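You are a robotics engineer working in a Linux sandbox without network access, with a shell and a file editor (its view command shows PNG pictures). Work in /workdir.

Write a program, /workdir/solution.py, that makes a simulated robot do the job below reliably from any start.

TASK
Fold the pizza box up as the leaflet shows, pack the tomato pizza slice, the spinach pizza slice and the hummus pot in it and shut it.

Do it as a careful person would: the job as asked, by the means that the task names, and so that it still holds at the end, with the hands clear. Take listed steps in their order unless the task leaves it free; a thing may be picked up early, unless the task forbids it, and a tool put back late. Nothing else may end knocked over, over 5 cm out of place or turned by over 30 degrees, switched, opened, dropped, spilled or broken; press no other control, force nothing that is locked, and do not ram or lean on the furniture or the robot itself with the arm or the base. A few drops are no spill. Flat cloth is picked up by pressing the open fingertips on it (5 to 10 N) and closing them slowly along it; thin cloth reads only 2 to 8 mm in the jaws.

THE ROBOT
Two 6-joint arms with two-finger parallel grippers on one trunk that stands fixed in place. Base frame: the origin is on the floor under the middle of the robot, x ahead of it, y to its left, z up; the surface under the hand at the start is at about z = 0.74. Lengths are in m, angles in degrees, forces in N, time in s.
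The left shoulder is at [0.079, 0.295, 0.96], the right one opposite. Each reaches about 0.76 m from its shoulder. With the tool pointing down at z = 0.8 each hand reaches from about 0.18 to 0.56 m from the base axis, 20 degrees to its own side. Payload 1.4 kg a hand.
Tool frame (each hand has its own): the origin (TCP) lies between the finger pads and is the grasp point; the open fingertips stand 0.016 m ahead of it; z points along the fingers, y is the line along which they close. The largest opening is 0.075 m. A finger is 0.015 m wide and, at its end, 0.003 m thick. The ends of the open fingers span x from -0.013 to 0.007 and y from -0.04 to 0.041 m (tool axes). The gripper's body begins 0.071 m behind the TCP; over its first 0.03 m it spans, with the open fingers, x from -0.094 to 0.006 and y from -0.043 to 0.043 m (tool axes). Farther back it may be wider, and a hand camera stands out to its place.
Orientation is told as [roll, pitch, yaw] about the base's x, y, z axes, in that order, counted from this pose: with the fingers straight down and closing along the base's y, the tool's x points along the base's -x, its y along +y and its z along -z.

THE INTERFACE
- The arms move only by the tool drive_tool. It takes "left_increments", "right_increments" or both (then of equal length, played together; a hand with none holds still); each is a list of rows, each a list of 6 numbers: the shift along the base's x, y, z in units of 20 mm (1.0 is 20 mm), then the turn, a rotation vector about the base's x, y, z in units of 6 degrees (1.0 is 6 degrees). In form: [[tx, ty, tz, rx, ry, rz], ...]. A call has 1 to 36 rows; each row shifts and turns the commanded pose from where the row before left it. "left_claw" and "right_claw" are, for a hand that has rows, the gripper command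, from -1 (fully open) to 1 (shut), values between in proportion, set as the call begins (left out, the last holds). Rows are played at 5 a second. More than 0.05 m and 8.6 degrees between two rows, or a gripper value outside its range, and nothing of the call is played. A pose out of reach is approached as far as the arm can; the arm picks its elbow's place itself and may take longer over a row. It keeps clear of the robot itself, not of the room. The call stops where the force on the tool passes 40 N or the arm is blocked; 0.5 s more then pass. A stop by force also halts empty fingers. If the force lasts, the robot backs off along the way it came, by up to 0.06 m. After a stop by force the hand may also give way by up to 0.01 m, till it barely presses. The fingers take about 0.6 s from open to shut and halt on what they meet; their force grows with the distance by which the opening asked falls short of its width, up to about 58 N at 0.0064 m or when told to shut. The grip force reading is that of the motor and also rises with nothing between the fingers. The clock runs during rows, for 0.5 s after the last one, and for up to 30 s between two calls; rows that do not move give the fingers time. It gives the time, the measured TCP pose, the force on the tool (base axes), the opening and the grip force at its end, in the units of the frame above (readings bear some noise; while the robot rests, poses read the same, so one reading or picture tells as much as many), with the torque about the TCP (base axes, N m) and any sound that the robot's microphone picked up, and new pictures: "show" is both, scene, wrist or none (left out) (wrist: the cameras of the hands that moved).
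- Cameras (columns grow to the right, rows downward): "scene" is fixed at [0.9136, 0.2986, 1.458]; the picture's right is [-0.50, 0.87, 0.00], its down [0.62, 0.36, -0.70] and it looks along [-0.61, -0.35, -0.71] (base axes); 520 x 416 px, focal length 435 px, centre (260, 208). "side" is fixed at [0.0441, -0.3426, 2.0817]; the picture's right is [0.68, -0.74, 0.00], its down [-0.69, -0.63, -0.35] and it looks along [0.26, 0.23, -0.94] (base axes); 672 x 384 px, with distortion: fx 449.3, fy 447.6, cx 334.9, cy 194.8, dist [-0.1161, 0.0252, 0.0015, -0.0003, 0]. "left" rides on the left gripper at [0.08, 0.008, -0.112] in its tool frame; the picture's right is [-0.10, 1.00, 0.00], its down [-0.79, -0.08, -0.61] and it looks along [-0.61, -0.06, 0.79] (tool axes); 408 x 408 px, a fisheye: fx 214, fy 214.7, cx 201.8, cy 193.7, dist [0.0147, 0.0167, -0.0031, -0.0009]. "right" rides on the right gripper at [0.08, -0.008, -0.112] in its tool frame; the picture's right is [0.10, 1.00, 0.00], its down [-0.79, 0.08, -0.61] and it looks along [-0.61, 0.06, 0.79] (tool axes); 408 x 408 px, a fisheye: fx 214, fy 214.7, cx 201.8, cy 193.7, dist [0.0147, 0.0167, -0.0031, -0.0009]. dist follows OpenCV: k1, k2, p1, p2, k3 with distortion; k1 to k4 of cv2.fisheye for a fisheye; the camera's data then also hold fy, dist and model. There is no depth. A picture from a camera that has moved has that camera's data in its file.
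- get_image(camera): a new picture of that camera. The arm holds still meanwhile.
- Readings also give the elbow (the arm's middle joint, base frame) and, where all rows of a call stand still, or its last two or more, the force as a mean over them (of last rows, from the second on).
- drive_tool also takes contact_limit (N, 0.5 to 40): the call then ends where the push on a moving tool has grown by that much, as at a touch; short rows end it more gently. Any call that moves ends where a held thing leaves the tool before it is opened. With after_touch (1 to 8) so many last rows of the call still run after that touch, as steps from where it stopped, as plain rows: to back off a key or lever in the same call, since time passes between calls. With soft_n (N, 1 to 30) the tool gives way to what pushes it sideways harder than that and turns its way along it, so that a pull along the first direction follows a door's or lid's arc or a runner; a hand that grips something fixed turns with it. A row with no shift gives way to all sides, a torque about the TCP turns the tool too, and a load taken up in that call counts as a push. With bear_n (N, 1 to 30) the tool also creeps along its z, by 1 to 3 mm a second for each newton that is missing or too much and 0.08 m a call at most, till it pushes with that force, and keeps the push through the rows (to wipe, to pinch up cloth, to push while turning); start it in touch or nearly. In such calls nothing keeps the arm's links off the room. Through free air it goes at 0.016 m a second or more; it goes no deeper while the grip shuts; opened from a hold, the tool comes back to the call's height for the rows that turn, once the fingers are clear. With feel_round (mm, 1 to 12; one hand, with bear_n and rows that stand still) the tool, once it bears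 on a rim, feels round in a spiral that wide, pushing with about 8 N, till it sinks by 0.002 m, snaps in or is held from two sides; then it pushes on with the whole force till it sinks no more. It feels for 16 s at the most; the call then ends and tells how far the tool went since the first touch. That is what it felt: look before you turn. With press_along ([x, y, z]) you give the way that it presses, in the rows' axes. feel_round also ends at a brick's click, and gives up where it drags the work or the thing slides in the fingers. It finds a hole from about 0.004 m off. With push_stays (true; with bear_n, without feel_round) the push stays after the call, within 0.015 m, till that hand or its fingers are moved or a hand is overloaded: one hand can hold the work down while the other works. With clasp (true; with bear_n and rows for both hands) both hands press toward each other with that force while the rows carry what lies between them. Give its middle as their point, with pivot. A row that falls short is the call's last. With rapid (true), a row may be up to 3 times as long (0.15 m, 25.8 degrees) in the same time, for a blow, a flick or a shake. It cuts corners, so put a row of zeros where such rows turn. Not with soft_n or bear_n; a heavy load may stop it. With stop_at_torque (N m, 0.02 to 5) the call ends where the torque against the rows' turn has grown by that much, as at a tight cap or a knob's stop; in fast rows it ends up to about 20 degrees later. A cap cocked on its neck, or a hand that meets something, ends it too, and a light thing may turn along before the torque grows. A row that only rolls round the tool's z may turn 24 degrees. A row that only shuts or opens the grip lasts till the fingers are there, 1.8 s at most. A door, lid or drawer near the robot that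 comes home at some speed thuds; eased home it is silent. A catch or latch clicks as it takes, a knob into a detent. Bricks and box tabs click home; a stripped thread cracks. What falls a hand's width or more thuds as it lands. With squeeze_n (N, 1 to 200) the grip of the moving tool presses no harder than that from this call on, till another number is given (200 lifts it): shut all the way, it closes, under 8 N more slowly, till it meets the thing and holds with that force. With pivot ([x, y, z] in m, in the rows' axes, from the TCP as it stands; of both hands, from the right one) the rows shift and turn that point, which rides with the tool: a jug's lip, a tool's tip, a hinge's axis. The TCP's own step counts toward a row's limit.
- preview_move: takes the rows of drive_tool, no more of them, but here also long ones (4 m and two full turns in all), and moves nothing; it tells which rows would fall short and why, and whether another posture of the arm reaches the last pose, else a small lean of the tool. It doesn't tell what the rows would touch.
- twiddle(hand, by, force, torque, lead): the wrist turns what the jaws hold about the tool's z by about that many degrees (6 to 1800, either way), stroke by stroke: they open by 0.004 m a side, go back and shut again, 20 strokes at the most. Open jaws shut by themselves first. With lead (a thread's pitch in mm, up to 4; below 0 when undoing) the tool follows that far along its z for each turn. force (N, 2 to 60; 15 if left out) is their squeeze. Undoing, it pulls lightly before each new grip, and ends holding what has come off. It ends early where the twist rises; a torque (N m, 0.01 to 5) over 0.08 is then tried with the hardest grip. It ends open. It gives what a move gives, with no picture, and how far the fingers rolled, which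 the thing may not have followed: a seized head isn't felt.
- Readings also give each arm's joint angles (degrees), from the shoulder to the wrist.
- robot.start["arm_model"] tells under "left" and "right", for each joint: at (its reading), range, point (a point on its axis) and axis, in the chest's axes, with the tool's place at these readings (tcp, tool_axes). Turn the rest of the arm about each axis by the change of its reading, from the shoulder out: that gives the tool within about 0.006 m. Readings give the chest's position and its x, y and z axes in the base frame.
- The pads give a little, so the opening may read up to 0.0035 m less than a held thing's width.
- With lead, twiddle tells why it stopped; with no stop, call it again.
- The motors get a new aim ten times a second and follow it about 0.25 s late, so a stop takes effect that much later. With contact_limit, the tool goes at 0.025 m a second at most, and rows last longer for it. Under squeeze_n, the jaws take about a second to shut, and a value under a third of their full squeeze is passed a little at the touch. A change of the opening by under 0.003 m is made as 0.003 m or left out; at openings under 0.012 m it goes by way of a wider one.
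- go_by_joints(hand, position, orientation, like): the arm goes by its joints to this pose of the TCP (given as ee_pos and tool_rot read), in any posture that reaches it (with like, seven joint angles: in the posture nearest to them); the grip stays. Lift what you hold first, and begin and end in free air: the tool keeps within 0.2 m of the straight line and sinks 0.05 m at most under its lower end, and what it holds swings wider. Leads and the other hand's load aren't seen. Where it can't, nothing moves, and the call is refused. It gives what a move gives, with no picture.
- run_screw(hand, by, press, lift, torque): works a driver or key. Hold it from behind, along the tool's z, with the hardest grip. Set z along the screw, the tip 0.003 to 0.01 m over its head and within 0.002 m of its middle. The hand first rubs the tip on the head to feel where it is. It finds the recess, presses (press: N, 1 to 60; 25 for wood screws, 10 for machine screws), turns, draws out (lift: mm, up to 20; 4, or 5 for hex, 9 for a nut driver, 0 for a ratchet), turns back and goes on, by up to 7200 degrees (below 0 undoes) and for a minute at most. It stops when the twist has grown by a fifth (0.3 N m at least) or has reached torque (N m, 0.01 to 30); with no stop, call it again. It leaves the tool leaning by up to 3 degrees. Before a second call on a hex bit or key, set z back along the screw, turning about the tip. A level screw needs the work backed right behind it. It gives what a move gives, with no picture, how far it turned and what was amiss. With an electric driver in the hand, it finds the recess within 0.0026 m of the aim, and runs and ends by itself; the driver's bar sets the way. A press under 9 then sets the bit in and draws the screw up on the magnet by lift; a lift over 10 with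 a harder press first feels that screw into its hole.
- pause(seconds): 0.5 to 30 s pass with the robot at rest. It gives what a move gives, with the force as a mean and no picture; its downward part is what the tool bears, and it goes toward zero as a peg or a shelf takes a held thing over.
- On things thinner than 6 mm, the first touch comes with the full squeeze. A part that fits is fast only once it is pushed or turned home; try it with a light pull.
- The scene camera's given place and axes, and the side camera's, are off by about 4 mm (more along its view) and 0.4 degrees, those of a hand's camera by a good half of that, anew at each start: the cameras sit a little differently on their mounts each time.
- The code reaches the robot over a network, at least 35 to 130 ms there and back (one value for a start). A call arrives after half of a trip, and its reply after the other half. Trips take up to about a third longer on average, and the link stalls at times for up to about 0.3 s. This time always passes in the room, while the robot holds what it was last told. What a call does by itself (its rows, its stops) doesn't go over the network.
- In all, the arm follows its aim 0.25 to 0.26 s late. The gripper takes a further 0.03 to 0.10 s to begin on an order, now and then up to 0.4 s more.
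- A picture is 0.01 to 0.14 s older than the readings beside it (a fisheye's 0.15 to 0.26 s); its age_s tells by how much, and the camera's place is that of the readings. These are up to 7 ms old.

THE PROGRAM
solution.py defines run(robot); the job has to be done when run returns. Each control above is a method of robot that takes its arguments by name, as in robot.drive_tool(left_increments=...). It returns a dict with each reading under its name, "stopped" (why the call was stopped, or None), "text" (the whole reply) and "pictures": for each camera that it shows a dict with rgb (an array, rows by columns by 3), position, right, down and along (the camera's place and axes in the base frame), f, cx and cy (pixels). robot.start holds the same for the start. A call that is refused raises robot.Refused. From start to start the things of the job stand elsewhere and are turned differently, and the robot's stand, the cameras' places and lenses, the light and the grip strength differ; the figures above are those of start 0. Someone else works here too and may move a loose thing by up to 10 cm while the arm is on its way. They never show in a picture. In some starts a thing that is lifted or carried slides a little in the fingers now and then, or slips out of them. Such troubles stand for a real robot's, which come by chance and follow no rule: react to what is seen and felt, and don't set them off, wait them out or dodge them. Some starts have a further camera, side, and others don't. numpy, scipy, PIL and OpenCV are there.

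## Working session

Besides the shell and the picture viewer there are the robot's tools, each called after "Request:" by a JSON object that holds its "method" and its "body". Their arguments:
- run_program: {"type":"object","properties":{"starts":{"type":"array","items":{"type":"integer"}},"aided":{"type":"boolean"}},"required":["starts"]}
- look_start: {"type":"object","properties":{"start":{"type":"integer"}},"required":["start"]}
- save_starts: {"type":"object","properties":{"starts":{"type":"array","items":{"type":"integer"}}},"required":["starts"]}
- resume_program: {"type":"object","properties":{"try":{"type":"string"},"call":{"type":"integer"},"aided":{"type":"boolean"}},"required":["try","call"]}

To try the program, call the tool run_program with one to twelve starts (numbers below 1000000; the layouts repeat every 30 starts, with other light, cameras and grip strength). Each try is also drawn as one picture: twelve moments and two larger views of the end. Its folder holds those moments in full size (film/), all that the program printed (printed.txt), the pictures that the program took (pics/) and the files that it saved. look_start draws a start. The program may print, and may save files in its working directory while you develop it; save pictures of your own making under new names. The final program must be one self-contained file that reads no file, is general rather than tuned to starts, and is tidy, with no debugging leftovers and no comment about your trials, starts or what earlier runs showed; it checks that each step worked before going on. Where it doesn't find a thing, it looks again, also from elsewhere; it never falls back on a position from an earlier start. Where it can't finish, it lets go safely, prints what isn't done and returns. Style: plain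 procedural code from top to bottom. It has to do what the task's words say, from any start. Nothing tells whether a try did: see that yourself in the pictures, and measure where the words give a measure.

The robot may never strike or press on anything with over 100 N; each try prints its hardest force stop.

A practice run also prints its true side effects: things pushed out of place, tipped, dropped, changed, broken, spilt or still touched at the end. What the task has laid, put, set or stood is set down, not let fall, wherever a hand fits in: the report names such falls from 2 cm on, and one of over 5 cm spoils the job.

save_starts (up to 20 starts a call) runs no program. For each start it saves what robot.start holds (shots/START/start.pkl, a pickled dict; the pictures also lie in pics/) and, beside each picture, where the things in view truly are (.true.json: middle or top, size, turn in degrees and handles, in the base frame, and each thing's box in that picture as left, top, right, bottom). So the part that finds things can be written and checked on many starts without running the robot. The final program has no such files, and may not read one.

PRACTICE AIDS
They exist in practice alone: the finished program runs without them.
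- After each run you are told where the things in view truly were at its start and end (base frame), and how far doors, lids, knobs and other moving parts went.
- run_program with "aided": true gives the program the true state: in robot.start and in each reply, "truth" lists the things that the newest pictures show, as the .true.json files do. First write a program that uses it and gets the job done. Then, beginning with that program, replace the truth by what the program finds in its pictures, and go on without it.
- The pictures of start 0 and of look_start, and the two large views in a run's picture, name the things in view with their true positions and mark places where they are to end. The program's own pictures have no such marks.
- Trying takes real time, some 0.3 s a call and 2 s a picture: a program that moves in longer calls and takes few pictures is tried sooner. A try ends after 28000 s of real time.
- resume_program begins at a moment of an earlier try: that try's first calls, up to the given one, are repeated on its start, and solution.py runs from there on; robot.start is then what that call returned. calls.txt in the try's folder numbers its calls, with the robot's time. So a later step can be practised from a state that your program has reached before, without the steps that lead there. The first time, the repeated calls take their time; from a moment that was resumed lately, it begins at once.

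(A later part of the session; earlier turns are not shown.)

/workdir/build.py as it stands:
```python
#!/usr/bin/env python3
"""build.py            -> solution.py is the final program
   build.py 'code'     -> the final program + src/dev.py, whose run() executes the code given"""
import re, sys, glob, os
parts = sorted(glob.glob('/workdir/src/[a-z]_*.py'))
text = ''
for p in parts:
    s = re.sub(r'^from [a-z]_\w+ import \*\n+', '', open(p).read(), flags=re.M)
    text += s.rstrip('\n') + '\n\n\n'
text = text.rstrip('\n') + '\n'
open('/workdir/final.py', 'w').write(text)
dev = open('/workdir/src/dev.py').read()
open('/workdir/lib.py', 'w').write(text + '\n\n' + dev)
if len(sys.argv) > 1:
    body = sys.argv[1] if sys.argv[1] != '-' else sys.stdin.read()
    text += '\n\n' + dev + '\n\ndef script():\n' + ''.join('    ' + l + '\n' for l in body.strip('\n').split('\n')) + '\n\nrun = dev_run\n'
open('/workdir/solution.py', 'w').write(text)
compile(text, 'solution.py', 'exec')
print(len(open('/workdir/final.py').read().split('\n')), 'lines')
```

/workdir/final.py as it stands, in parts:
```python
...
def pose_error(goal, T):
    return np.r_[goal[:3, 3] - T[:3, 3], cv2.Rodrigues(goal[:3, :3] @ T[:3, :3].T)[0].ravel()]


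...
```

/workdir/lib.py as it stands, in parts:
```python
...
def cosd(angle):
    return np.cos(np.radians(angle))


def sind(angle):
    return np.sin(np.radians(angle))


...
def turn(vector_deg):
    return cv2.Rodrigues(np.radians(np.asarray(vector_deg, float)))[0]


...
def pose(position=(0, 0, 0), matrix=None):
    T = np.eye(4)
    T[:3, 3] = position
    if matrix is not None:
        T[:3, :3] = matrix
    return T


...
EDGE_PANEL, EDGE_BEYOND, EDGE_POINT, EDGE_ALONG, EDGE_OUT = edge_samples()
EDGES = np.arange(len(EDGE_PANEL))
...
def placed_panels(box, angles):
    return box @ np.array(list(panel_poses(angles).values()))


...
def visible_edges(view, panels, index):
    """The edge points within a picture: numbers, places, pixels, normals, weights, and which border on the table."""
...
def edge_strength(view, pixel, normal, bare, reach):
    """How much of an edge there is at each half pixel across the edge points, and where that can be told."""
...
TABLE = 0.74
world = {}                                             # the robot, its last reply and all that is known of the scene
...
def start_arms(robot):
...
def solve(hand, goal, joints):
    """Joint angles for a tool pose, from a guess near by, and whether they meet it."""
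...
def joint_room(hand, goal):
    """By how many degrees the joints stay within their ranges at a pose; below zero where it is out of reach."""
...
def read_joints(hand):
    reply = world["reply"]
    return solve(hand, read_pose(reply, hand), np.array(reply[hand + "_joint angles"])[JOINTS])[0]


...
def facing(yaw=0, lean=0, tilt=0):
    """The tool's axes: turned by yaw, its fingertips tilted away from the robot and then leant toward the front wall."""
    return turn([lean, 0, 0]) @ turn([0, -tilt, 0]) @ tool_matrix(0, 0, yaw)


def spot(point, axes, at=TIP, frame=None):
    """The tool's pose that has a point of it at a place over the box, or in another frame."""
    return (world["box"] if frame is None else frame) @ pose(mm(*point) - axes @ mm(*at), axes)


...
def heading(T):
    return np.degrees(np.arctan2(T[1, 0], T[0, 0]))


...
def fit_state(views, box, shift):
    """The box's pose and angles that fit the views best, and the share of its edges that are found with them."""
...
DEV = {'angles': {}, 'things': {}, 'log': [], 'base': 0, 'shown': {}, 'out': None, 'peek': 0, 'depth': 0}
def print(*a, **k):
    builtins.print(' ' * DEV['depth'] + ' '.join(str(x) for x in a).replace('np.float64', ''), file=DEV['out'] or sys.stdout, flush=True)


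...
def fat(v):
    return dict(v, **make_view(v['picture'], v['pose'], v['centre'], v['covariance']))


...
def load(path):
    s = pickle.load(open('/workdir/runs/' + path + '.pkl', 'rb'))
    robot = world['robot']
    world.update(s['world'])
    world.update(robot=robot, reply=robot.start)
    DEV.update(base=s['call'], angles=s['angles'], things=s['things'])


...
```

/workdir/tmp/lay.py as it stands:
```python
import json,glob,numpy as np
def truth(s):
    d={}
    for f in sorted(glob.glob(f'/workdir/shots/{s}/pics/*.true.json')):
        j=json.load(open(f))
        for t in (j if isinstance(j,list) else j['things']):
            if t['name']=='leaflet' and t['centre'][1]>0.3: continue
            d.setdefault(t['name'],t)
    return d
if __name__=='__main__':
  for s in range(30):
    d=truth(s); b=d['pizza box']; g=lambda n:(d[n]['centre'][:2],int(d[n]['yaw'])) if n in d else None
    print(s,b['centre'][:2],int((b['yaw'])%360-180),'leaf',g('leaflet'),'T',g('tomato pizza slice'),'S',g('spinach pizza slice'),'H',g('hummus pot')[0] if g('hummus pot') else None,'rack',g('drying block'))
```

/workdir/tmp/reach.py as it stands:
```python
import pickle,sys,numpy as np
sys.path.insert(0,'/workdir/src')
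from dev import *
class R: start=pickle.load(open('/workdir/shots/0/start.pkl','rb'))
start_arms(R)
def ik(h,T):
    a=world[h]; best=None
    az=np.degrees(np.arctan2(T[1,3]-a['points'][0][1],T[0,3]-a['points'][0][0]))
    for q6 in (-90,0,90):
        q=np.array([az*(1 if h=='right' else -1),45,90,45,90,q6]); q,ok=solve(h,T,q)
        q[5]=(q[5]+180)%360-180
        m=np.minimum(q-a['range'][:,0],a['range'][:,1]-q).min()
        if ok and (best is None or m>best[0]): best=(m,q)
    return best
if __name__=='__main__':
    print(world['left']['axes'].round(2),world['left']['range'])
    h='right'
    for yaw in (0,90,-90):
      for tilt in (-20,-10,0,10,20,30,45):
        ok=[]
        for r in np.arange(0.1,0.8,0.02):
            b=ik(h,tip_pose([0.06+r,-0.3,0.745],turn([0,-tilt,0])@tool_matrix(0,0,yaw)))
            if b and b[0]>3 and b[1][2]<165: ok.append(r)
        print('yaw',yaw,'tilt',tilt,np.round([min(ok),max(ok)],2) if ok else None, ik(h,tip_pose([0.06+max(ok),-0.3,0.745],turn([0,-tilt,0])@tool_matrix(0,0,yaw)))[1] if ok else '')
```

```bash
cd /workdir && cat > tmp/plan2.py <<'EOF'
import sys; sys.path.insert(0,'/workdir')
from lib import *
sys.path.insert(0,'/workdir/tmp')
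from lay import truth
class R: pass
poses=[("right", (-121, 0, 0), 90, 0, 0, 62), ("right", (-110, 0, 20), 90, 0, -42, 50),("right", (-118, -35, 0), 90, 28, 0, 75),("right", (-90, -35, 20), 90, 28, 0, 75),
 ("right",(-91,0,30),90,0,0,0),
 ("left", (10, 50, 3), 0, -35, 0, 0),("left", (10, 50, 3), 0, -35, 10, 0),("left", (-20, 70, 3), 0, -35, 10, 0),("left", (-20, 110, 3), 0, -35, 10, 0), ("left", (-20, 110, 95), 0, -35, 10, 0)]
for s in range(30):
    r=R(); r.start=pickle.load(open(f'/workdir/shots/{s}/start.pkl','rb')); start_arms(r)
    d=truth(s); b=d['pizza box']
    B=pose([*b['centre'][:2],TABLE],turn([0,0,b['yaw']-180]))
    print(f"{s:2d} ({b['centre'][0]:.2f} {b['centre'][1]:.2f} {heading(B):3.0f})", ' '.join(f"{joint_room(h, spot(p, facing(y,l,t), frame=B)):4.0f}" for h,p,y,l,t,j in poses), np.round(world['left']['points'][0],3))
EOF
python3 tmp/plan2.py
```

```text
 0 (0.34 -0.09 -11)   54   21   19   24   53   56   62   59   56   59 [0.1 0.3 0.9]
 1 (0.46 -0.26 -16)   52    3   35   43   52  -90  -90  -90   15  -90 [0.1 0.3 0.9]
 2 (0.43 -0.16  18)   41    3   14   15   39   57   53   51   54   54 [0.1 0.3 0.9]
 3 (0.41 -0.19  -5)   43   11   27   34   51   46   56   64   65   65 [0.1 0.3 0.9]
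 4 (0.49 -0.01  22)   48  -90   32   31   38   63   66   60   53   57 [0.1 0.3 0.9]
 5 (0.40 -0.10  21)   44    4   24   24   48   56   52   50   42   45 [0.1 0.3 0.9]
 6 (0.47 -0.20 -17)   56   -1   37   44   48  -90  -90   35   43   33 [0.1 0.3 0.9]
 7 (0.46 -0.17 -20)   55    1   35   42   47  -90  -90   43   46   32 [0.1 0.3 0.9]
 8 (0.42 -0.11  20)   47   -1   22   23   45   59   54   53   49   52 [0.1 0.3 0.9]
 9 (0.45 -0.18 -11)   58    1   35   43   50  -90   42   54   57   52 [0.1 0.3 0.9]
10 (0.50 -0.06   5)   47  -90   50   48   38   50   60   64   62   62 [0.1 0.3 0.9]
11 (0.37 -0.18   9)   30   16   23   24   38   60   56   54   57   57 [0.1 0.3 0.9]
12 (0.51 -0.16 -21)   47  -90   49   56   39  -90  -90  -90  -90  -90 [0.1 0.3 0.9]
13 (0.49 -0.26   9)   31   -4    6    8   31  -90  -90   46   55   60 [0.1 0.3 0.9]
14 (0.43 -0.14 -39)   49   19   34   37   43  -90  -90  -90  -90  -90 [0.1 0.3 0.9]
15 (0.36 -0.05  15)   50    5   32   40   53   56   48   39   31   36 [0.1 0.3 0.9]
16 (0.47 -0.19  -8)   58   -5   42   45   49  -90   22   50   54   50 [0.1 0.3 0.9]
17 (0.40 -0.16   9)   39    9   28   28   48   62   60   59   60   62 [0.1 0.3 0.9]
18 (0.46 -0.08 -11)   48  -90   46   53   40   32   55   58   56   50 [0.1 0.3 0.9]
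19 (0.50 -0.17   0)   55  -26   38   37   45  -90   39   53   58   57 [0.1 0.3 0.9]
20 (0.45 -0.10   7)   57  -10   43   41   48   58   65   69   66   66 [0.1 0.3 0.9]
21 (0.34 -0.12 -14)   50   24   15   20   54   56   62   61   59   59 [0.1 0.3 0.9]
22 (0.41 0.02  -7)   42  -90   49   55   35   54   57   56   54   54 [0.1 0.3 0.9]
23 (0.43 -0.20 -24)   56   11   26   32   51  -90  -90   38   43   30 [0.1 0.3 0.9]
24 (0.51 -0.15 -27)   44  -90   49   55   36  -90  -90  -90  -90  -90 [0.1 0.3 0.9]
25 (0.48 -0.19  -1)   57   -6   36   35   50  -90   44   55   59   60 [0.1 0.3 0.9]
26 (0.43 -0.17 -24)   56    9   29   35   49  -90  -90   46   47   32 [0.1 0.3 0.9]
27 (0.47 -0.19  -4)   57   -5   41   40   50  -90   41   54   58   57 [0.1 0.3 0.9]
28 (0.39 -0.12   4)   46    9   27   35   53   62   68   62   55   59 [0.1 0.3 0.9]
29 (0.45 -0.12 -24)   50    2   38   43   42  -90   21   47   44   30 [0.1 0.3 0.9]
```

```bash
cd /workdir && python3 - <<'EOF'
import pickle,sys
sys.path.insert(0,'/workdir')
import lib, numpy as np
L=pickle.load(open('runs/067_start7/log.pkl','rb'))
for k in (2,3,5,7,10,21,22): print(k, L[k]['call'], L[k]['true_box'][:2,3], round(lib.heading(L[k]['true_box'])))
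print(L[21]['things'].keys())
EOF
grep -n STOPPED runs/067_start7/out.txt; sed -n 196,215p runs/067_start7/calls.txt; ls runs/067_start7/film; cat tmp/coll.py
```

```text
2 13 [ 0.5 -0.2] -20
3 26 [ 0.4 -0.1] -14
5 40 [ 0.4 -0.1] -11
7 54 [ 0.4 -0.1] -11
10 88 [ 0.4 -0.1] -9
21 177 [ 0.4 -0.1] -7
22 187 [ 0.4 -0.1] -7
dict_keys(['pizza box', 'tomato pizza slice', 'pizza box inside', 'spinach pizza slice', 'hummus pot', 'burner body', 'small flame crown', 'enamel ring', 'small enamel disc', 'pan support', 'drying block'])
47:  STOPPED stopped in row 17 (right hand): the force on the tool passed its limit at 40 N (the readin
196 330.6 s drive_tool
197 332.4 s drive_tool
198 333.2 s drive_tool
199 335.0 s drive_tool
200 336.8 s drive_tool
201 338.6 s drive_tool
202 340.2 s drive_tool
203 341.8 s drive_tool
204 344.0 s drive_tool
205 346.6 s drive_tool
206 346.7 s get_image
207 346.9 s get_image
208 347.0 s get_image
209 349.8 s drive_tool
210 349.9 s get_image
211 352.2 s drive_tool
212 353.4 s drive_tool
213 354.6 s drive_tool
214 355.8 s drive_tool
215 357.0 s drive_tool
00_0s.png
01_45s.png
02_89s.png
03_116s.png
04_157s.png
05_225s.png
06_294s.png
07_396s.png
08_447s.png
09_512s.png
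10_581s.png
11_673s.png
import sys; sys.path.insert(0,'/workdir/tmp')
from reach import *
from scipy.spatial import cKDTree
def boxpts(x,y,z,n=6):
    g=np.stack(np.meshgrid(*[np.linspace(a,b,max(2,int(abs(b-a)/n)+1)) for a,b in (x,y,z)]),-1).reshape(-1,3); return g
def cyl(a,b,r,n=8):
    a,b=np.array(a,float),np.array(b,float); d=unit(b-a); e=unit(np.cross(d,[.3,.5,.8])); f=np.cross(d,e)
    return np.array([a+(b-a)*t+rr*(e*np.cos(p)+f*np.sin(p)) for t in np.linspace(0,1,int(np.linalg.norm(b-a)/n)+2) for rr in ((r,r/2) if t in(0,1) else (r,)) for p in np.linspace(0,6.28,int(r*6.28/n)+3)])
Z=[16,-4,-33,-55,-70]; XM=[-8,-20,-45,-94,-94]; TH=[3,8,20,28,28]
FIN=np.array([(x,t*(1 if x>-30 else .55),z) for z in np.arange(16,-71,-4.) for x in np.linspace(6.5,np.interp(-z,-np.array(Z),XM),10) for t in (0,np.interp(-z,-np.array(Z),TH))])
BODY=np.vstack([boxpts((-94,6),(-43,43),(-71,-101),8),cyl((-44,0,-101),(-44,0,-200),31),cyl((-14,0,-125),(80,0,-112),5),boxpts((68,92),(-20,20),(-100,-124),8)])
def handpts(w): return np.vstack([FIN+[0,w/2,0],(FIN+[0,w/2,0])*[1,-1,1],BODY])
def cloud(h,T,w,arm=True):
    P=apply(T,handpts(w)/1000)*1000
    if not arm: return P
    r=ik(h,T)
    if r is None: return None
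    a=world[h]; M=np.eye(4); pts=[]; ax=[]
    for p,x,ang in zip(a['points'],a['axes'],r[1]-a['at']):
        pts.append(apply(M,p)*1000); ax.append(M[:3,:3]@x); M=M@about(p,x*ang)
    c=apply(T,mm(-44,0,-166))*1000; d=unit(pts[4]-c)
    return np.vstack([P,cyl(c+d*25,c+d*78,33),cyl(pts[3]-ax[3]*40,pts[3]+ax[3]*40,38),cyl(pts[3],c+d*50,33),cyl(pts[2],pts[3],33,12),cyl(pts[1],pts[2],35,15)])
def gap(A,B): return -1 if A is None or B is None else cKDTree(A).query(B)[0].min().round(0)
def boxcloud(angles,names=None):
    out=[]
    for n,T in panel_poses(angles).items():
        if names and n not in names: continue
        o=PANELS[n][3]; g=boxpts((o[:,0].min()*1000,o[:,0].max()*1000),(o[:,1].min()*1000,o[:,1].max()*1000),(0,2.6),3)
        g=g[inside(o,g[:,:2]/1000*0.9999)]; out.append(apply(world['box']@T,g/1000)*1000)
    return np.vstack(out)
def margin(h,T):
    r=ik(h,T)
    return -99 if r is None else int(min(r[0],170-r[1][2]))
if __name__=='__main__':
    world['box']=pose([0.388,-0.124,0.74],turn([0,0,5]))
    for ln,L,v in (('used',RM(-15,[-33,-10,0]),45),('y0l35',RM(0,[-35,0,0]),50),('y0l40',RM(0,[-40,0,0]),50),('y-20',RM(-20,[-40,-10,0]),50),('y-90',RM(-90,[-35,0,0]),50),('y-90',RM(-90,[-45,0,0]),50)):
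        A=cloud('left',tp((0,v,4),L),0)
        for lean,vp in ((15,-25),(25,-35),(35,-35)):
            R=RM(90,[lean,0,0])
            print(ln,margin('left',tp((0,v,4),L)),lean,vp,[[gap(A,cloud('right',tp((s*u,vp,z),R,(7,-s*37.5,16)),75)) for u,z in((146,80),(146,4),(91,35),(55,12),(100,80))] for s in (1,-1)],[margin('right',tp((u,vp,4),R)) for u in(110,-110)])
```

```bash
cd /workdir && sed -n 174,188p runs/067_start7/calls.txt; ./build.py - <<'EOF'
print(world['reply']['text'][:1500])
world['robot'].get_image(camera='scene')
world['robot'].get_image(camera='side')
EOF
```

```text
174 296.5 s drive_tool
175 296.6 s get_image
176 296.8 s get_image
177 296.9 s get_image
178 301.1 s drive_tool
179 302.9 s drive_tool
180 304.7 s drive_tool
181 306.8 s drive_tool
182 312.4 s drive_tool
183 314.8 s drive_tool
184 314.9 s get_image
185 315.0 s get_image
186 315.1 s get_image
187 315.2 s get_image
188 318.1 s drive_tool
1540 lines
```

Request:
{"method": "resume_program", "body": {"try": "067_start7", "call": 178}}

```text
start 7: the program ran to its end; ended at 301 s after 2 calls; force stops 1, the hardest at 40 N; side effects: pz box inner is still touched; picture: runs/070_start7/film.png
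truly, at the start (base frame, m): pizza box middle [0.459, -0.171, 0.741], turned 160.0 degrees; tomato pizza slice middle [0.36, 0.145, 0.748], turned -29.0 degrees; pizza box inside top [0.458, -0.173, 0.743], turned 160.0 degrees; spinach pizza slice middle [0.687, 0.049, 0.748], turned 29.0 degrees; hummus pot middle [0.591, 0.056, 0.75], turned -96.0 degrees; burner body middle [0.513, 0.48, 0.788], turned -90.0 degrees; pizza box right side middle [0.349, -0.132, 0.741], turned to 0.0 degrees (shut 90.0, open 0.0); small flame crown middle [0.348, 0.312, 0.75], turned -90.0 degrees; pizza box right back ear middle [0.314, -0.232, 0.741], turned to 0.0 degrees (shut 90.0, open 0.0); pizza box right front ear middle [0.385, -0.031, 0.741], turned to -0.0 degrees (shut 90.0, open 0.0); enamel ring middle [0.458, 0.277, 0.747], turned -90.0 degrees; pizza box back wall middle [0.423, -0.271, 0.741], turned to -0.0 degrees (shut 90.0, open 0.0); small enamel disc middle [0.348, 0.24, 0.747], turned -90.0 degrees; pizza box right lid wing middle [0.288, -0.334, 0.741], turned to 0.0 degrees (shut 90.0, open 0.0); pizza box front wall middle [0.494, -0.071, 0.741], turned to -0.0 degrees (shut 90.0, open 0.0); pizza box wall top middle [0.504, -0.045, 0.741], turned to -0.0 degrees (shut 90.0, open 0.0)
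truly, at the end (base frame, m): pizza box middle [0.385, -0.137, 0.742], turned 173.0 degrees; tomato pizza slice middle [0.36, 0.145, 0.748], turned -29.0 degrees; pizza box inside top [0.385, -0.139, 0.743], turned 173.0 degrees; spinach pizza slice middle [0.687, 0.049, 0.748], turned 29.0 degrees; hummus pot middle [0.591, 0.056, 0.75], turned -96.0 degrees; pizza box inner wall middle [0.404, 0.024, 0.741], turned to 0.2 degrees (shut 90.0, open 0.0); pizza box wall top middle [0.4, -0.004, 0.741], turned to -0.1 degrees (shut 90.0, open 0.0); pizza box front wall middle [0.397, -0.031, 0.742], turned to -0.1 degrees (shut 90.0, open 0.0); pan support middle [0.459, 0.144, 0.781], turned 90.0 degrees; pizza box left front ear middle [0.512, -0.044, 0.747], turned to -0.0 degrees (shut 90.0, open 0.0); pan support middle [0.503, 0.144, 0.781], turned 90.0 degrees; drying block middle [0.525, 0.158, 0.752], turned -90.0 degrees; pan support middle [0.547, 0.144, 0.781], turned 90.0 degrees; pizza box right front ear middle [0.283, -0.017, 0.748], turned to 0.0 degrees (shut 90.0, open 0.0); pan support middle [0.591, 0.144, 0.781], turned 90.0 degrees; small enamel disc middle [0.348, 0.24, 0.747], turned -90.0 degrees
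truly, parts that move: pizza box right side turns from 90 (shut) to 0 (open) degrees: 0 at the start, 0 to 42 on the way, 15.7 at the end; pizza box right back ear turns from 90 (shut) to 0 (open) degrees: 0 at the start, 0 to 0.2 on the way, 0.2 at the end; pizza box right front ear turns from 90 (shut) to 0 (open) degrees: -0 at the start, -0 to -0 on the way, 0 at the end; pizza box back wall turns from 90 (shut) to 0 (open) degrees: -0 at the start, -0 to 0.1 on the way, 0 at the end; pizza box right lid wing turns from 90 (shut) to 0 (open) degrees: 0 at the start, 0 to 0 on the way, 0 at the end; pizza box front wall turns from 90 (shut) to 0 (open) degrees: -0 at the start, -0.1 to 0.1 on the way, -0.1 at the end; pizza box wall top turns from 90 (shut) to 0 (open) degrees: -0 at the start, -0.1 to -0 on the way, -0.1 at the end; pizza box lid turns from 90 (shut) to 0 (open) degrees: 0 at the start, -0.2 to 0 on the way, -0 at the end
```

```bash
cd /workdir && d=$(ls -d runs/*_start7 | tail -1); cat $d/out.txt; tail -5 $d/printed.txt; ls $d/pics | tail
```

```text
t: 301.1
left_ee_pos: [0.2961, 0.2488, 0.9808]
left_tool_rot: [-0.8, -15.9, -1.8]
left_force: [-0.2, 0.1, -0.3]
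left_wrist_torque: [0.02, 0.01, 0.01]
left_opening: 0.075
left_grasp_force: 0.0
left_joint angles: [11.8, -11.9, 0.0, 114.3, 61.7, 91.9, 9.6]
left_elbow: [0.0261, 0.307, 1.2181]
right_ee_pos: [0.4284, 0.0379, 0.7443]
right_tool_rot: [-1.7, 0.0, -6.5]
right_force: [-0.6, 0.1, 2.8]
right_wrist_torque: [-0.04, -0.12, 0.03]
right_opening: 0.0598
right_grasp_force: 0.1
right_joint angles: [39.3, 84.2, 0.0, 20.0, 77.0, 91.2, 45.9]
right_elbow: [0.2789, -0.1209, 0.986]
right joints allow a turn about the tool's z of: [70.0, 0.0]
chest position: [-0.0, 0.0001, 0.9599]
chest axes: [[1.0, 0.0, 0.0], [0.0, 1.0, 0.0], [0.0, 0.0, 1.0]]
stops so far: 1, the hardest at 40 N
stopped in row 17 (right hand): the force on the tool passed its limit at 40 N (the readings are from after the stop); the commanded pose is now the measured one
end: call 2 t 301.1 real 1 s cpu 1 s
214_scene.json
214_scene.png
215_side.json
215_side.png
```

```bash
cd /workdir && cat > tmp/t1.py <<'EOF'
import sys; sys.path.insert(0,'/workdir')
from lib import *
class R: pass
r=R(); r.start=pickle.load(open(f'/workdir/shots/7/start.pkl','rb')); start_arms(r)
a=world['right']; print(a['range'], a['at'], a['points'].round(3)*1000)
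for z in (0,50,100,150,200):
    row=[]
    for rr in np.arange(0.40,0.56,0.02):
        T=pose([0.06+rr*cosd(40),-0.3+rr*sind(40),TABLE+0.016+z/1000],facing())
        q,met=solve('right',T,np.array([40,45.0,90,45,90,0]))
        row.append(f"{rr:.2f}:{q[2]:4.0f}" if met else f"{rr:.2f}:  --")
    print(z,*row)
T=pose([0.405,0.028,TABLE+0.016+0.105],facing(-7)); print(solve('right',T,np.array([40,45.0,90,45,90,0])))
print(read_joints('right'), r.start['right_joint angles'])
EOF
python3 tmp/t1.py
```

```text
[[-148.  173.]
 [ -88.  118.]
 [   2.  175.]
 [ -88.   88.]
 [   2.  178.]
 [-118.  118.]] [28.8 11.8 85.4 82.7 89.4 28.1] [[  60. -300.  919.]
 [  77. -290.  960.]
 [ 125. -264. 1218.]
 [ 345. -144. 1247.]
 [ 379. -125. 1173.]
 [ 345. -143. 1138.]]
0 0.40:  86 0.42:  78 0.44:  70 0.46:  59 0.48:  46 0.50:  19 0.52:  -- 0.54:  -- 0.56:  --
50 0.40:  84 0.42:  76 0.44:  66 0.46:  56 0.48:  41 0.50:  -- 0.52:  -- 0.54:  -- 0.56:  --
100 0.40:  78 0.42:  70 0.44:  60 0.46:  48 0.48:  27 0.50:  -- 0.52:  -- 0.54:  -- 0.56:  --
150 0.40:  70 0.42:  61 0.44:  50 0.46:  32 0.48:  -- 0.50:  -- 0.52:  -- 0.54:  -- 0.56:  --
200 0.40:  59 0.42:  47 0.44:  28 0.46:  -- 0.48:  -- 0.50:  -- 0.52:  -- 0.54:  -- 0.56:  --
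(array([39.7, 62.2, 37.4, 80.4, 90. , 46.7]), True)
[28.7 11.8 85.3 82.7 89.4 28. ] [28.8, 11.8, 0.0, 85.4, 82.7, 89.4, 28.1]
```

```bash
cd /workdir && ./build.py - <<'EOF'
import re
hand='right'
for z in (0.76, 0.86):
  for head in (-20, 10, 40, 70):
    line=f'z {z} head {head}:'
    for yaw in (-75, -40, 0, 45, 90):
        poses=[pose([0.06+r*cosd(head), -0.3+r*sind(head), z], facing(yaw)) for r in np.arange(0.34,0.09,-0.01)]
        C=world[hand]['command']; rows=[]
        for T in poses:
            e=pose_error(T,C); rows.append(np.r_[e[:3]/0.02,np.degrees(e[3:])/6].tolist()); C=T
        t=DEV['robot'].preview_move(right_increments=rows)['text']
        m=re.search(r'row (\d+): ([^;]*);',t)
        line+=f"  yaw {yaw}: " + (f"{0.35-0.01*int(m.group(1)):.2f} {m.group(2)[-12:]}" if m else 'ok')
    print(line)
print(t[:900])
EOF
```

```text
1540 lines
```

Request:
{"method": "run_program", "body": {"starts": [14]}}

```text
start 14: the program ran to its end; ended at 2 s after 40 calls; force stops 0; side effects: none; picture: runs/071_start14/film.png
truly, at the start (base frame, m): pizza box middle [0.429, -0.143, 0.741], turned 141.0 degrees; tomato pizza slice middle [0.331, 0.203, 0.748], turned 167.0 degrees; pizza box inside top [0.428, -0.145, 0.743], turned 141.0 degrees; spinach pizza slice middle [0.458, 0.129, 0.748], turned -101.0 degrees; hummus pot middle [0.589, 0.051, 0.75], turned 6.0 degrees; pizza box right back ear middle [0.272, -0.153, 0.741], turned to 0.0 degrees (shut 90.0, open 0.0); pan support middle [0.409, 0.244, 0.781], turned 90.0 degrees; pizza box back wall middle [0.363, -0.226, 0.741], turned to -0.0 degrees (shut 90.0, open 0.0); pizza box right front ear middle [0.406, 0.013, 0.741], turned to -0.0 degrees (shut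 90.0, open 0.0); pizza box right lid wing middle [0.215, -0.241, 0.741], turned to 0.0 degrees (shut 90.0, open 0.0); pizza box right side middle [0.338, -0.071, 0.741], turned to 0.0 degrees (shut 90.0, open 0.0); pan support middle [0.453, 0.244, 0.781], turned 90.0 degrees; pizza box lid middle [0.299, -0.305, 0.741], turned to 0.0 degrees (shut 90.0, open 0.0); pan support middle [0.497, 0.244, 0.781], turned 90.0 degrees; drying block middle [0.475, 0.258, 0.752], turned -90.0 degrees; pizza box left back ear middle [0.453, -0.298, 0.741], turned to 0.0 degrees (shut 90.0, open 0.0)
truly, at the end (base frame, m): pizza box middle [0.429, -0.143, 0.741], turned 141.0 degrees; tomato pizza slice middle [0.331, 0.203, 0.748], turned 167.0 degrees; pizza box inside top [0.428, -0.145, 0.743], turned 141.0 degrees; spinach pizza slice middle [0.458, 0.129, 0.748], turned -101.0 degrees; hummus pot middle [0.589, 0.051, 0.75], turned 6.0 degrees; pizza box right back ear middle [0.272, -0.153, 0.741], turned to 0.0 degrees (shut 90.0, open 0.0); pan support middle [0.409, 0.244, 0.781], turned 90.0 degrees; pizza box back wall middle [0.363, -0.226, 0.741], turned to -0.0 degrees (shut 90.0, open 0.0); pizza box right front ear middle [0.406, 0.013, 0.741], turned to -0.0 degrees (shut 90.0, open 0.0); pizza box right lid wing middle [0.215, -0.241, 0.741], turned to 0.0 degrees (shut 90.0, open 0.0); pizza box right side middle [0.338, -0.071, 0.741], turned to 0.0 degrees (shut 90.0, open 0.0); pan support middle [0.453, 0.244, 0.781], turned 90.0 degrees; pizza box lid middle [0.299, -0.305, 0.741], turned to 0.0 degrees (shut 90.0, open 0.0); pan support middle [0.497, 0.244, 0.781], turned 90.0 degrees; drying block middle [0.475, 0.258, 0.752], turned -90.0 degrees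; pizza box left back ear middle [0.453, -0.298, 0.741], turned to 0.0 degrees (shut 90.0, open 0.0)
truly, parts that move: pizza box right back ear turns from 90 (shut) to 0 (open) degrees: 0 at the start, 0 to 0 on the way, 0 at the end; pizza box back wall turns from 90 (shut) to 0 (open) degrees: -0 at the start, -0 to -0 on the way, -0 at the end; pizza box right front ear turns from 90 (shut) to 0 (open) degrees: -0 at the start, -0 to -0 on the way, -0 at the end; pizza box right lid wing turns from 90 (shut) to 0 (open) degrees: 0 at the start, 0 to 0 on the way, 0 at the end; pizza box right side turns from 90 (shut) to 0 (open) degrees: 0 at the start, 0 to 0 on the way, 0 at the end; pizza box lid turns from 90 (shut) to 0 (open) degrees: 0 at the start, 0 to 0 on the way, 0 at the end; pizza box left back ear turns from 90 (shut) to 0 (open) degrees: 0 at the start, 0 to 0 on the way, 0 at the end
```

```bash
cd /workdir && cat $(ls -d runs/*_start14 | tail -1)/out.txt | cut -c1-900
```

```text
z 0.76 head -20:  yaw -75: 0.17 robot's body  yaw -40: 0.15 robot's body  yaw 0: 0.14 robot's body  yaw 45: 0.15 robot's body  yaw 90: 0.17 robot's body
z 0.76 head 10:  yaw -75: 0.16 robot's body  yaw -40: 0.14 robot's body  yaw 0: 0.14 robot's body  yaw 45: 0.15 robot's body  yaw 90: 0.16 robot's body
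z 0.76 head 40:  yaw -75: 0.21 robot's body  yaw -40: 0.19 robot's body  yaw 0: 0.16 robot's body  yaw 45: 0.19 robot's body  yaw 90: 0.21 robot's body
z 0.76 head 70:  yaw -75: 0.34 robot's body  yaw -40: 0.34 robot's body  yaw 0: 0.34 he other arm  yaw 45: 0.34 he other arm  yaw 90: 0.34 he other arm
z 0.86 head -20:  yaw -75: 0.15 robot's body  yaw -40: 0.15 robot's body  yaw 0: 0.13 robot's body  yaw 45: 0.14 robot's body  yaw 90: 0.15 robot's body
z 0.86 head 10:  yaw -75: 0.14 robot's body  yaw -40: 0.13 robot's body  yaw 0: 0.16 robot's body  yaw 45: 0.13 robot's body  yaw 90: 0.14 robot's body
z 0.86 head 40:  yaw -75: 0.18 robot's body  yaw -40: 0.17 robot's body  yaw 0: 0.14 robot's body  yaw 45: 0.17 robot's body  yaw 90: 0.34 he other arm
z 0.86 head 70:  yaw -75: 0.34 he shoulder)  yaw -40: 0.34 robot's body  yaw 0: 0.34 he other arm  yaw 45: 0.34 he other arm  yaw 90: 0.34 he other arm
right hand would fall short: row 1, 2, 3, 4, 5, 6, 7, 8, 9, 10, 11, 12, 13, 14, 15, 16, 17, 18, 19, 20, 21, 22, 23, 24, 25 (row 1: the arm would meet the other arm; short by 0.065 m and 23.0 degrees; no clear posture reaches the last pose from here)
end: call 40 t 0.0 real 7 s cpu 1 s
```

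```bash
cd /workdir && cat > tmp/t2.py <<'EOF'
import sys; sys.path.insert(0,'/workdir')
from lib import *
import lib
L=pickle.load(open('runs/067_start7/log.pkl','rb'))
def parts(views,box,angles):
    panels=placed_panels(box,angles); out=np.zeros((3,2))
    for view in views:
        seen,_,pixel,normal,weight,bare=visible_edges(view,panels,EDGES)
        strength,free,_=edge_strength(view,pixel,normal,bare,1.0)
        w=weight*free.all(1); f=w*np.clip(strength.max(1)*1.5-0.5,0,1)
        cre=EDGE_BEYOND[seen]>=0
        for k,m in enumerate((bare,~bare&cre,~bare&~cre)): out[k]+=f[m].sum(),w[m].sum()
    return ' '.join(f"{a/(b+1e-9):.2f}/{b:.0f}" for a,b in out)
rng=np.random.default_rng(0)
for k in (2,3,8,15,20,29,36,37,39,40,41):
    l=L[k]; views=[fat(v) for v in l['views']][:1]
    line=f"{k} {parts(views,l['box'],l['angles'])}"
    for d in (0.025,0.05):
        world.update(angles=l['angles'],doubts={},play=l['prior']['play'])
        vs=[fat(v) for v in l['views']][:1]; a=rng.uniform(0,360)
        B,A,s=fit_state(vs,pose([d*cosd(a),d*sind(a),0])@l['box']@pose([0,0,0],turn([0,0,rng.uniform(-1,1)*d*200])),0.002)
        line+=f" | {s:.2f} {parts(vs,B,A)}"
    print(line)
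EOF
python3 tmp/t2.py
```

```text
2 0.98/150 0.50/300 1.00/15 | 0.70 0.98/150 0.50/297 0.99/14 | 0.21 0.26/164 0.18/302 0.12/5
3 0.94/152 0.56/275 1.00/19 | 0.69 0.92/153 0.50/275 0.95/19 | 0.15 0.14/140 0.16/251 0.38/20
8 0.75/74 0.41/149 1.00/12 | 0.31 0.33/67 0.28/151 0.83/12 | 0.20 0.26/75 0.15/120 0.00/0
15 0.78/95 0.49/157 0.95/10 | 0.10 0.05/85 0.14/158 0.25/11 | 0.39 0.46/84 0.30/125 1.00/11
20 0.89/150 0.52/298 1.00/35 | 0.67 0.88/148 0.49/296 1.00/34 | 0.36 0.34/128 0.37/323 0.76/19
29 0.99/84 0.42/158 0.99/10 | 0.50 0.75/84 0.33/158 0.45/20 | 0.23 0.36/70 0.13/130 0.82/3
36 0.72/161 0.51/299 1.00/24 | 0.49 0.51/171 0.45/296 0.88/23 | 0.18 0.13/187 0.24/283 0.16/24
37 0.83/86 0.57/169 0.89/22 | 0.63 0.84/86 0.48/170 0.88/20 | 0.42 0.45/87 0.43/146 0.48/15
39 0.64/185 0.55/265 0.99/47 | 0.47 0.44/179 0.46/267 0.91/47 | 0.30 0.14/169 0.46/291 0.33/42
40 0.82/81 0.51/181 0.94/19 | 0.17 0.09/82 0.29/156 0.01/23 | 0.26 0.13/98 0.38/197 0.18/4
41 0.75/104 0.61/203 0.98/16 | 0.47 0.48/94 0.45/200 0.94/21 | 0.14 0.10/87 0.22/154 0.05/43
```

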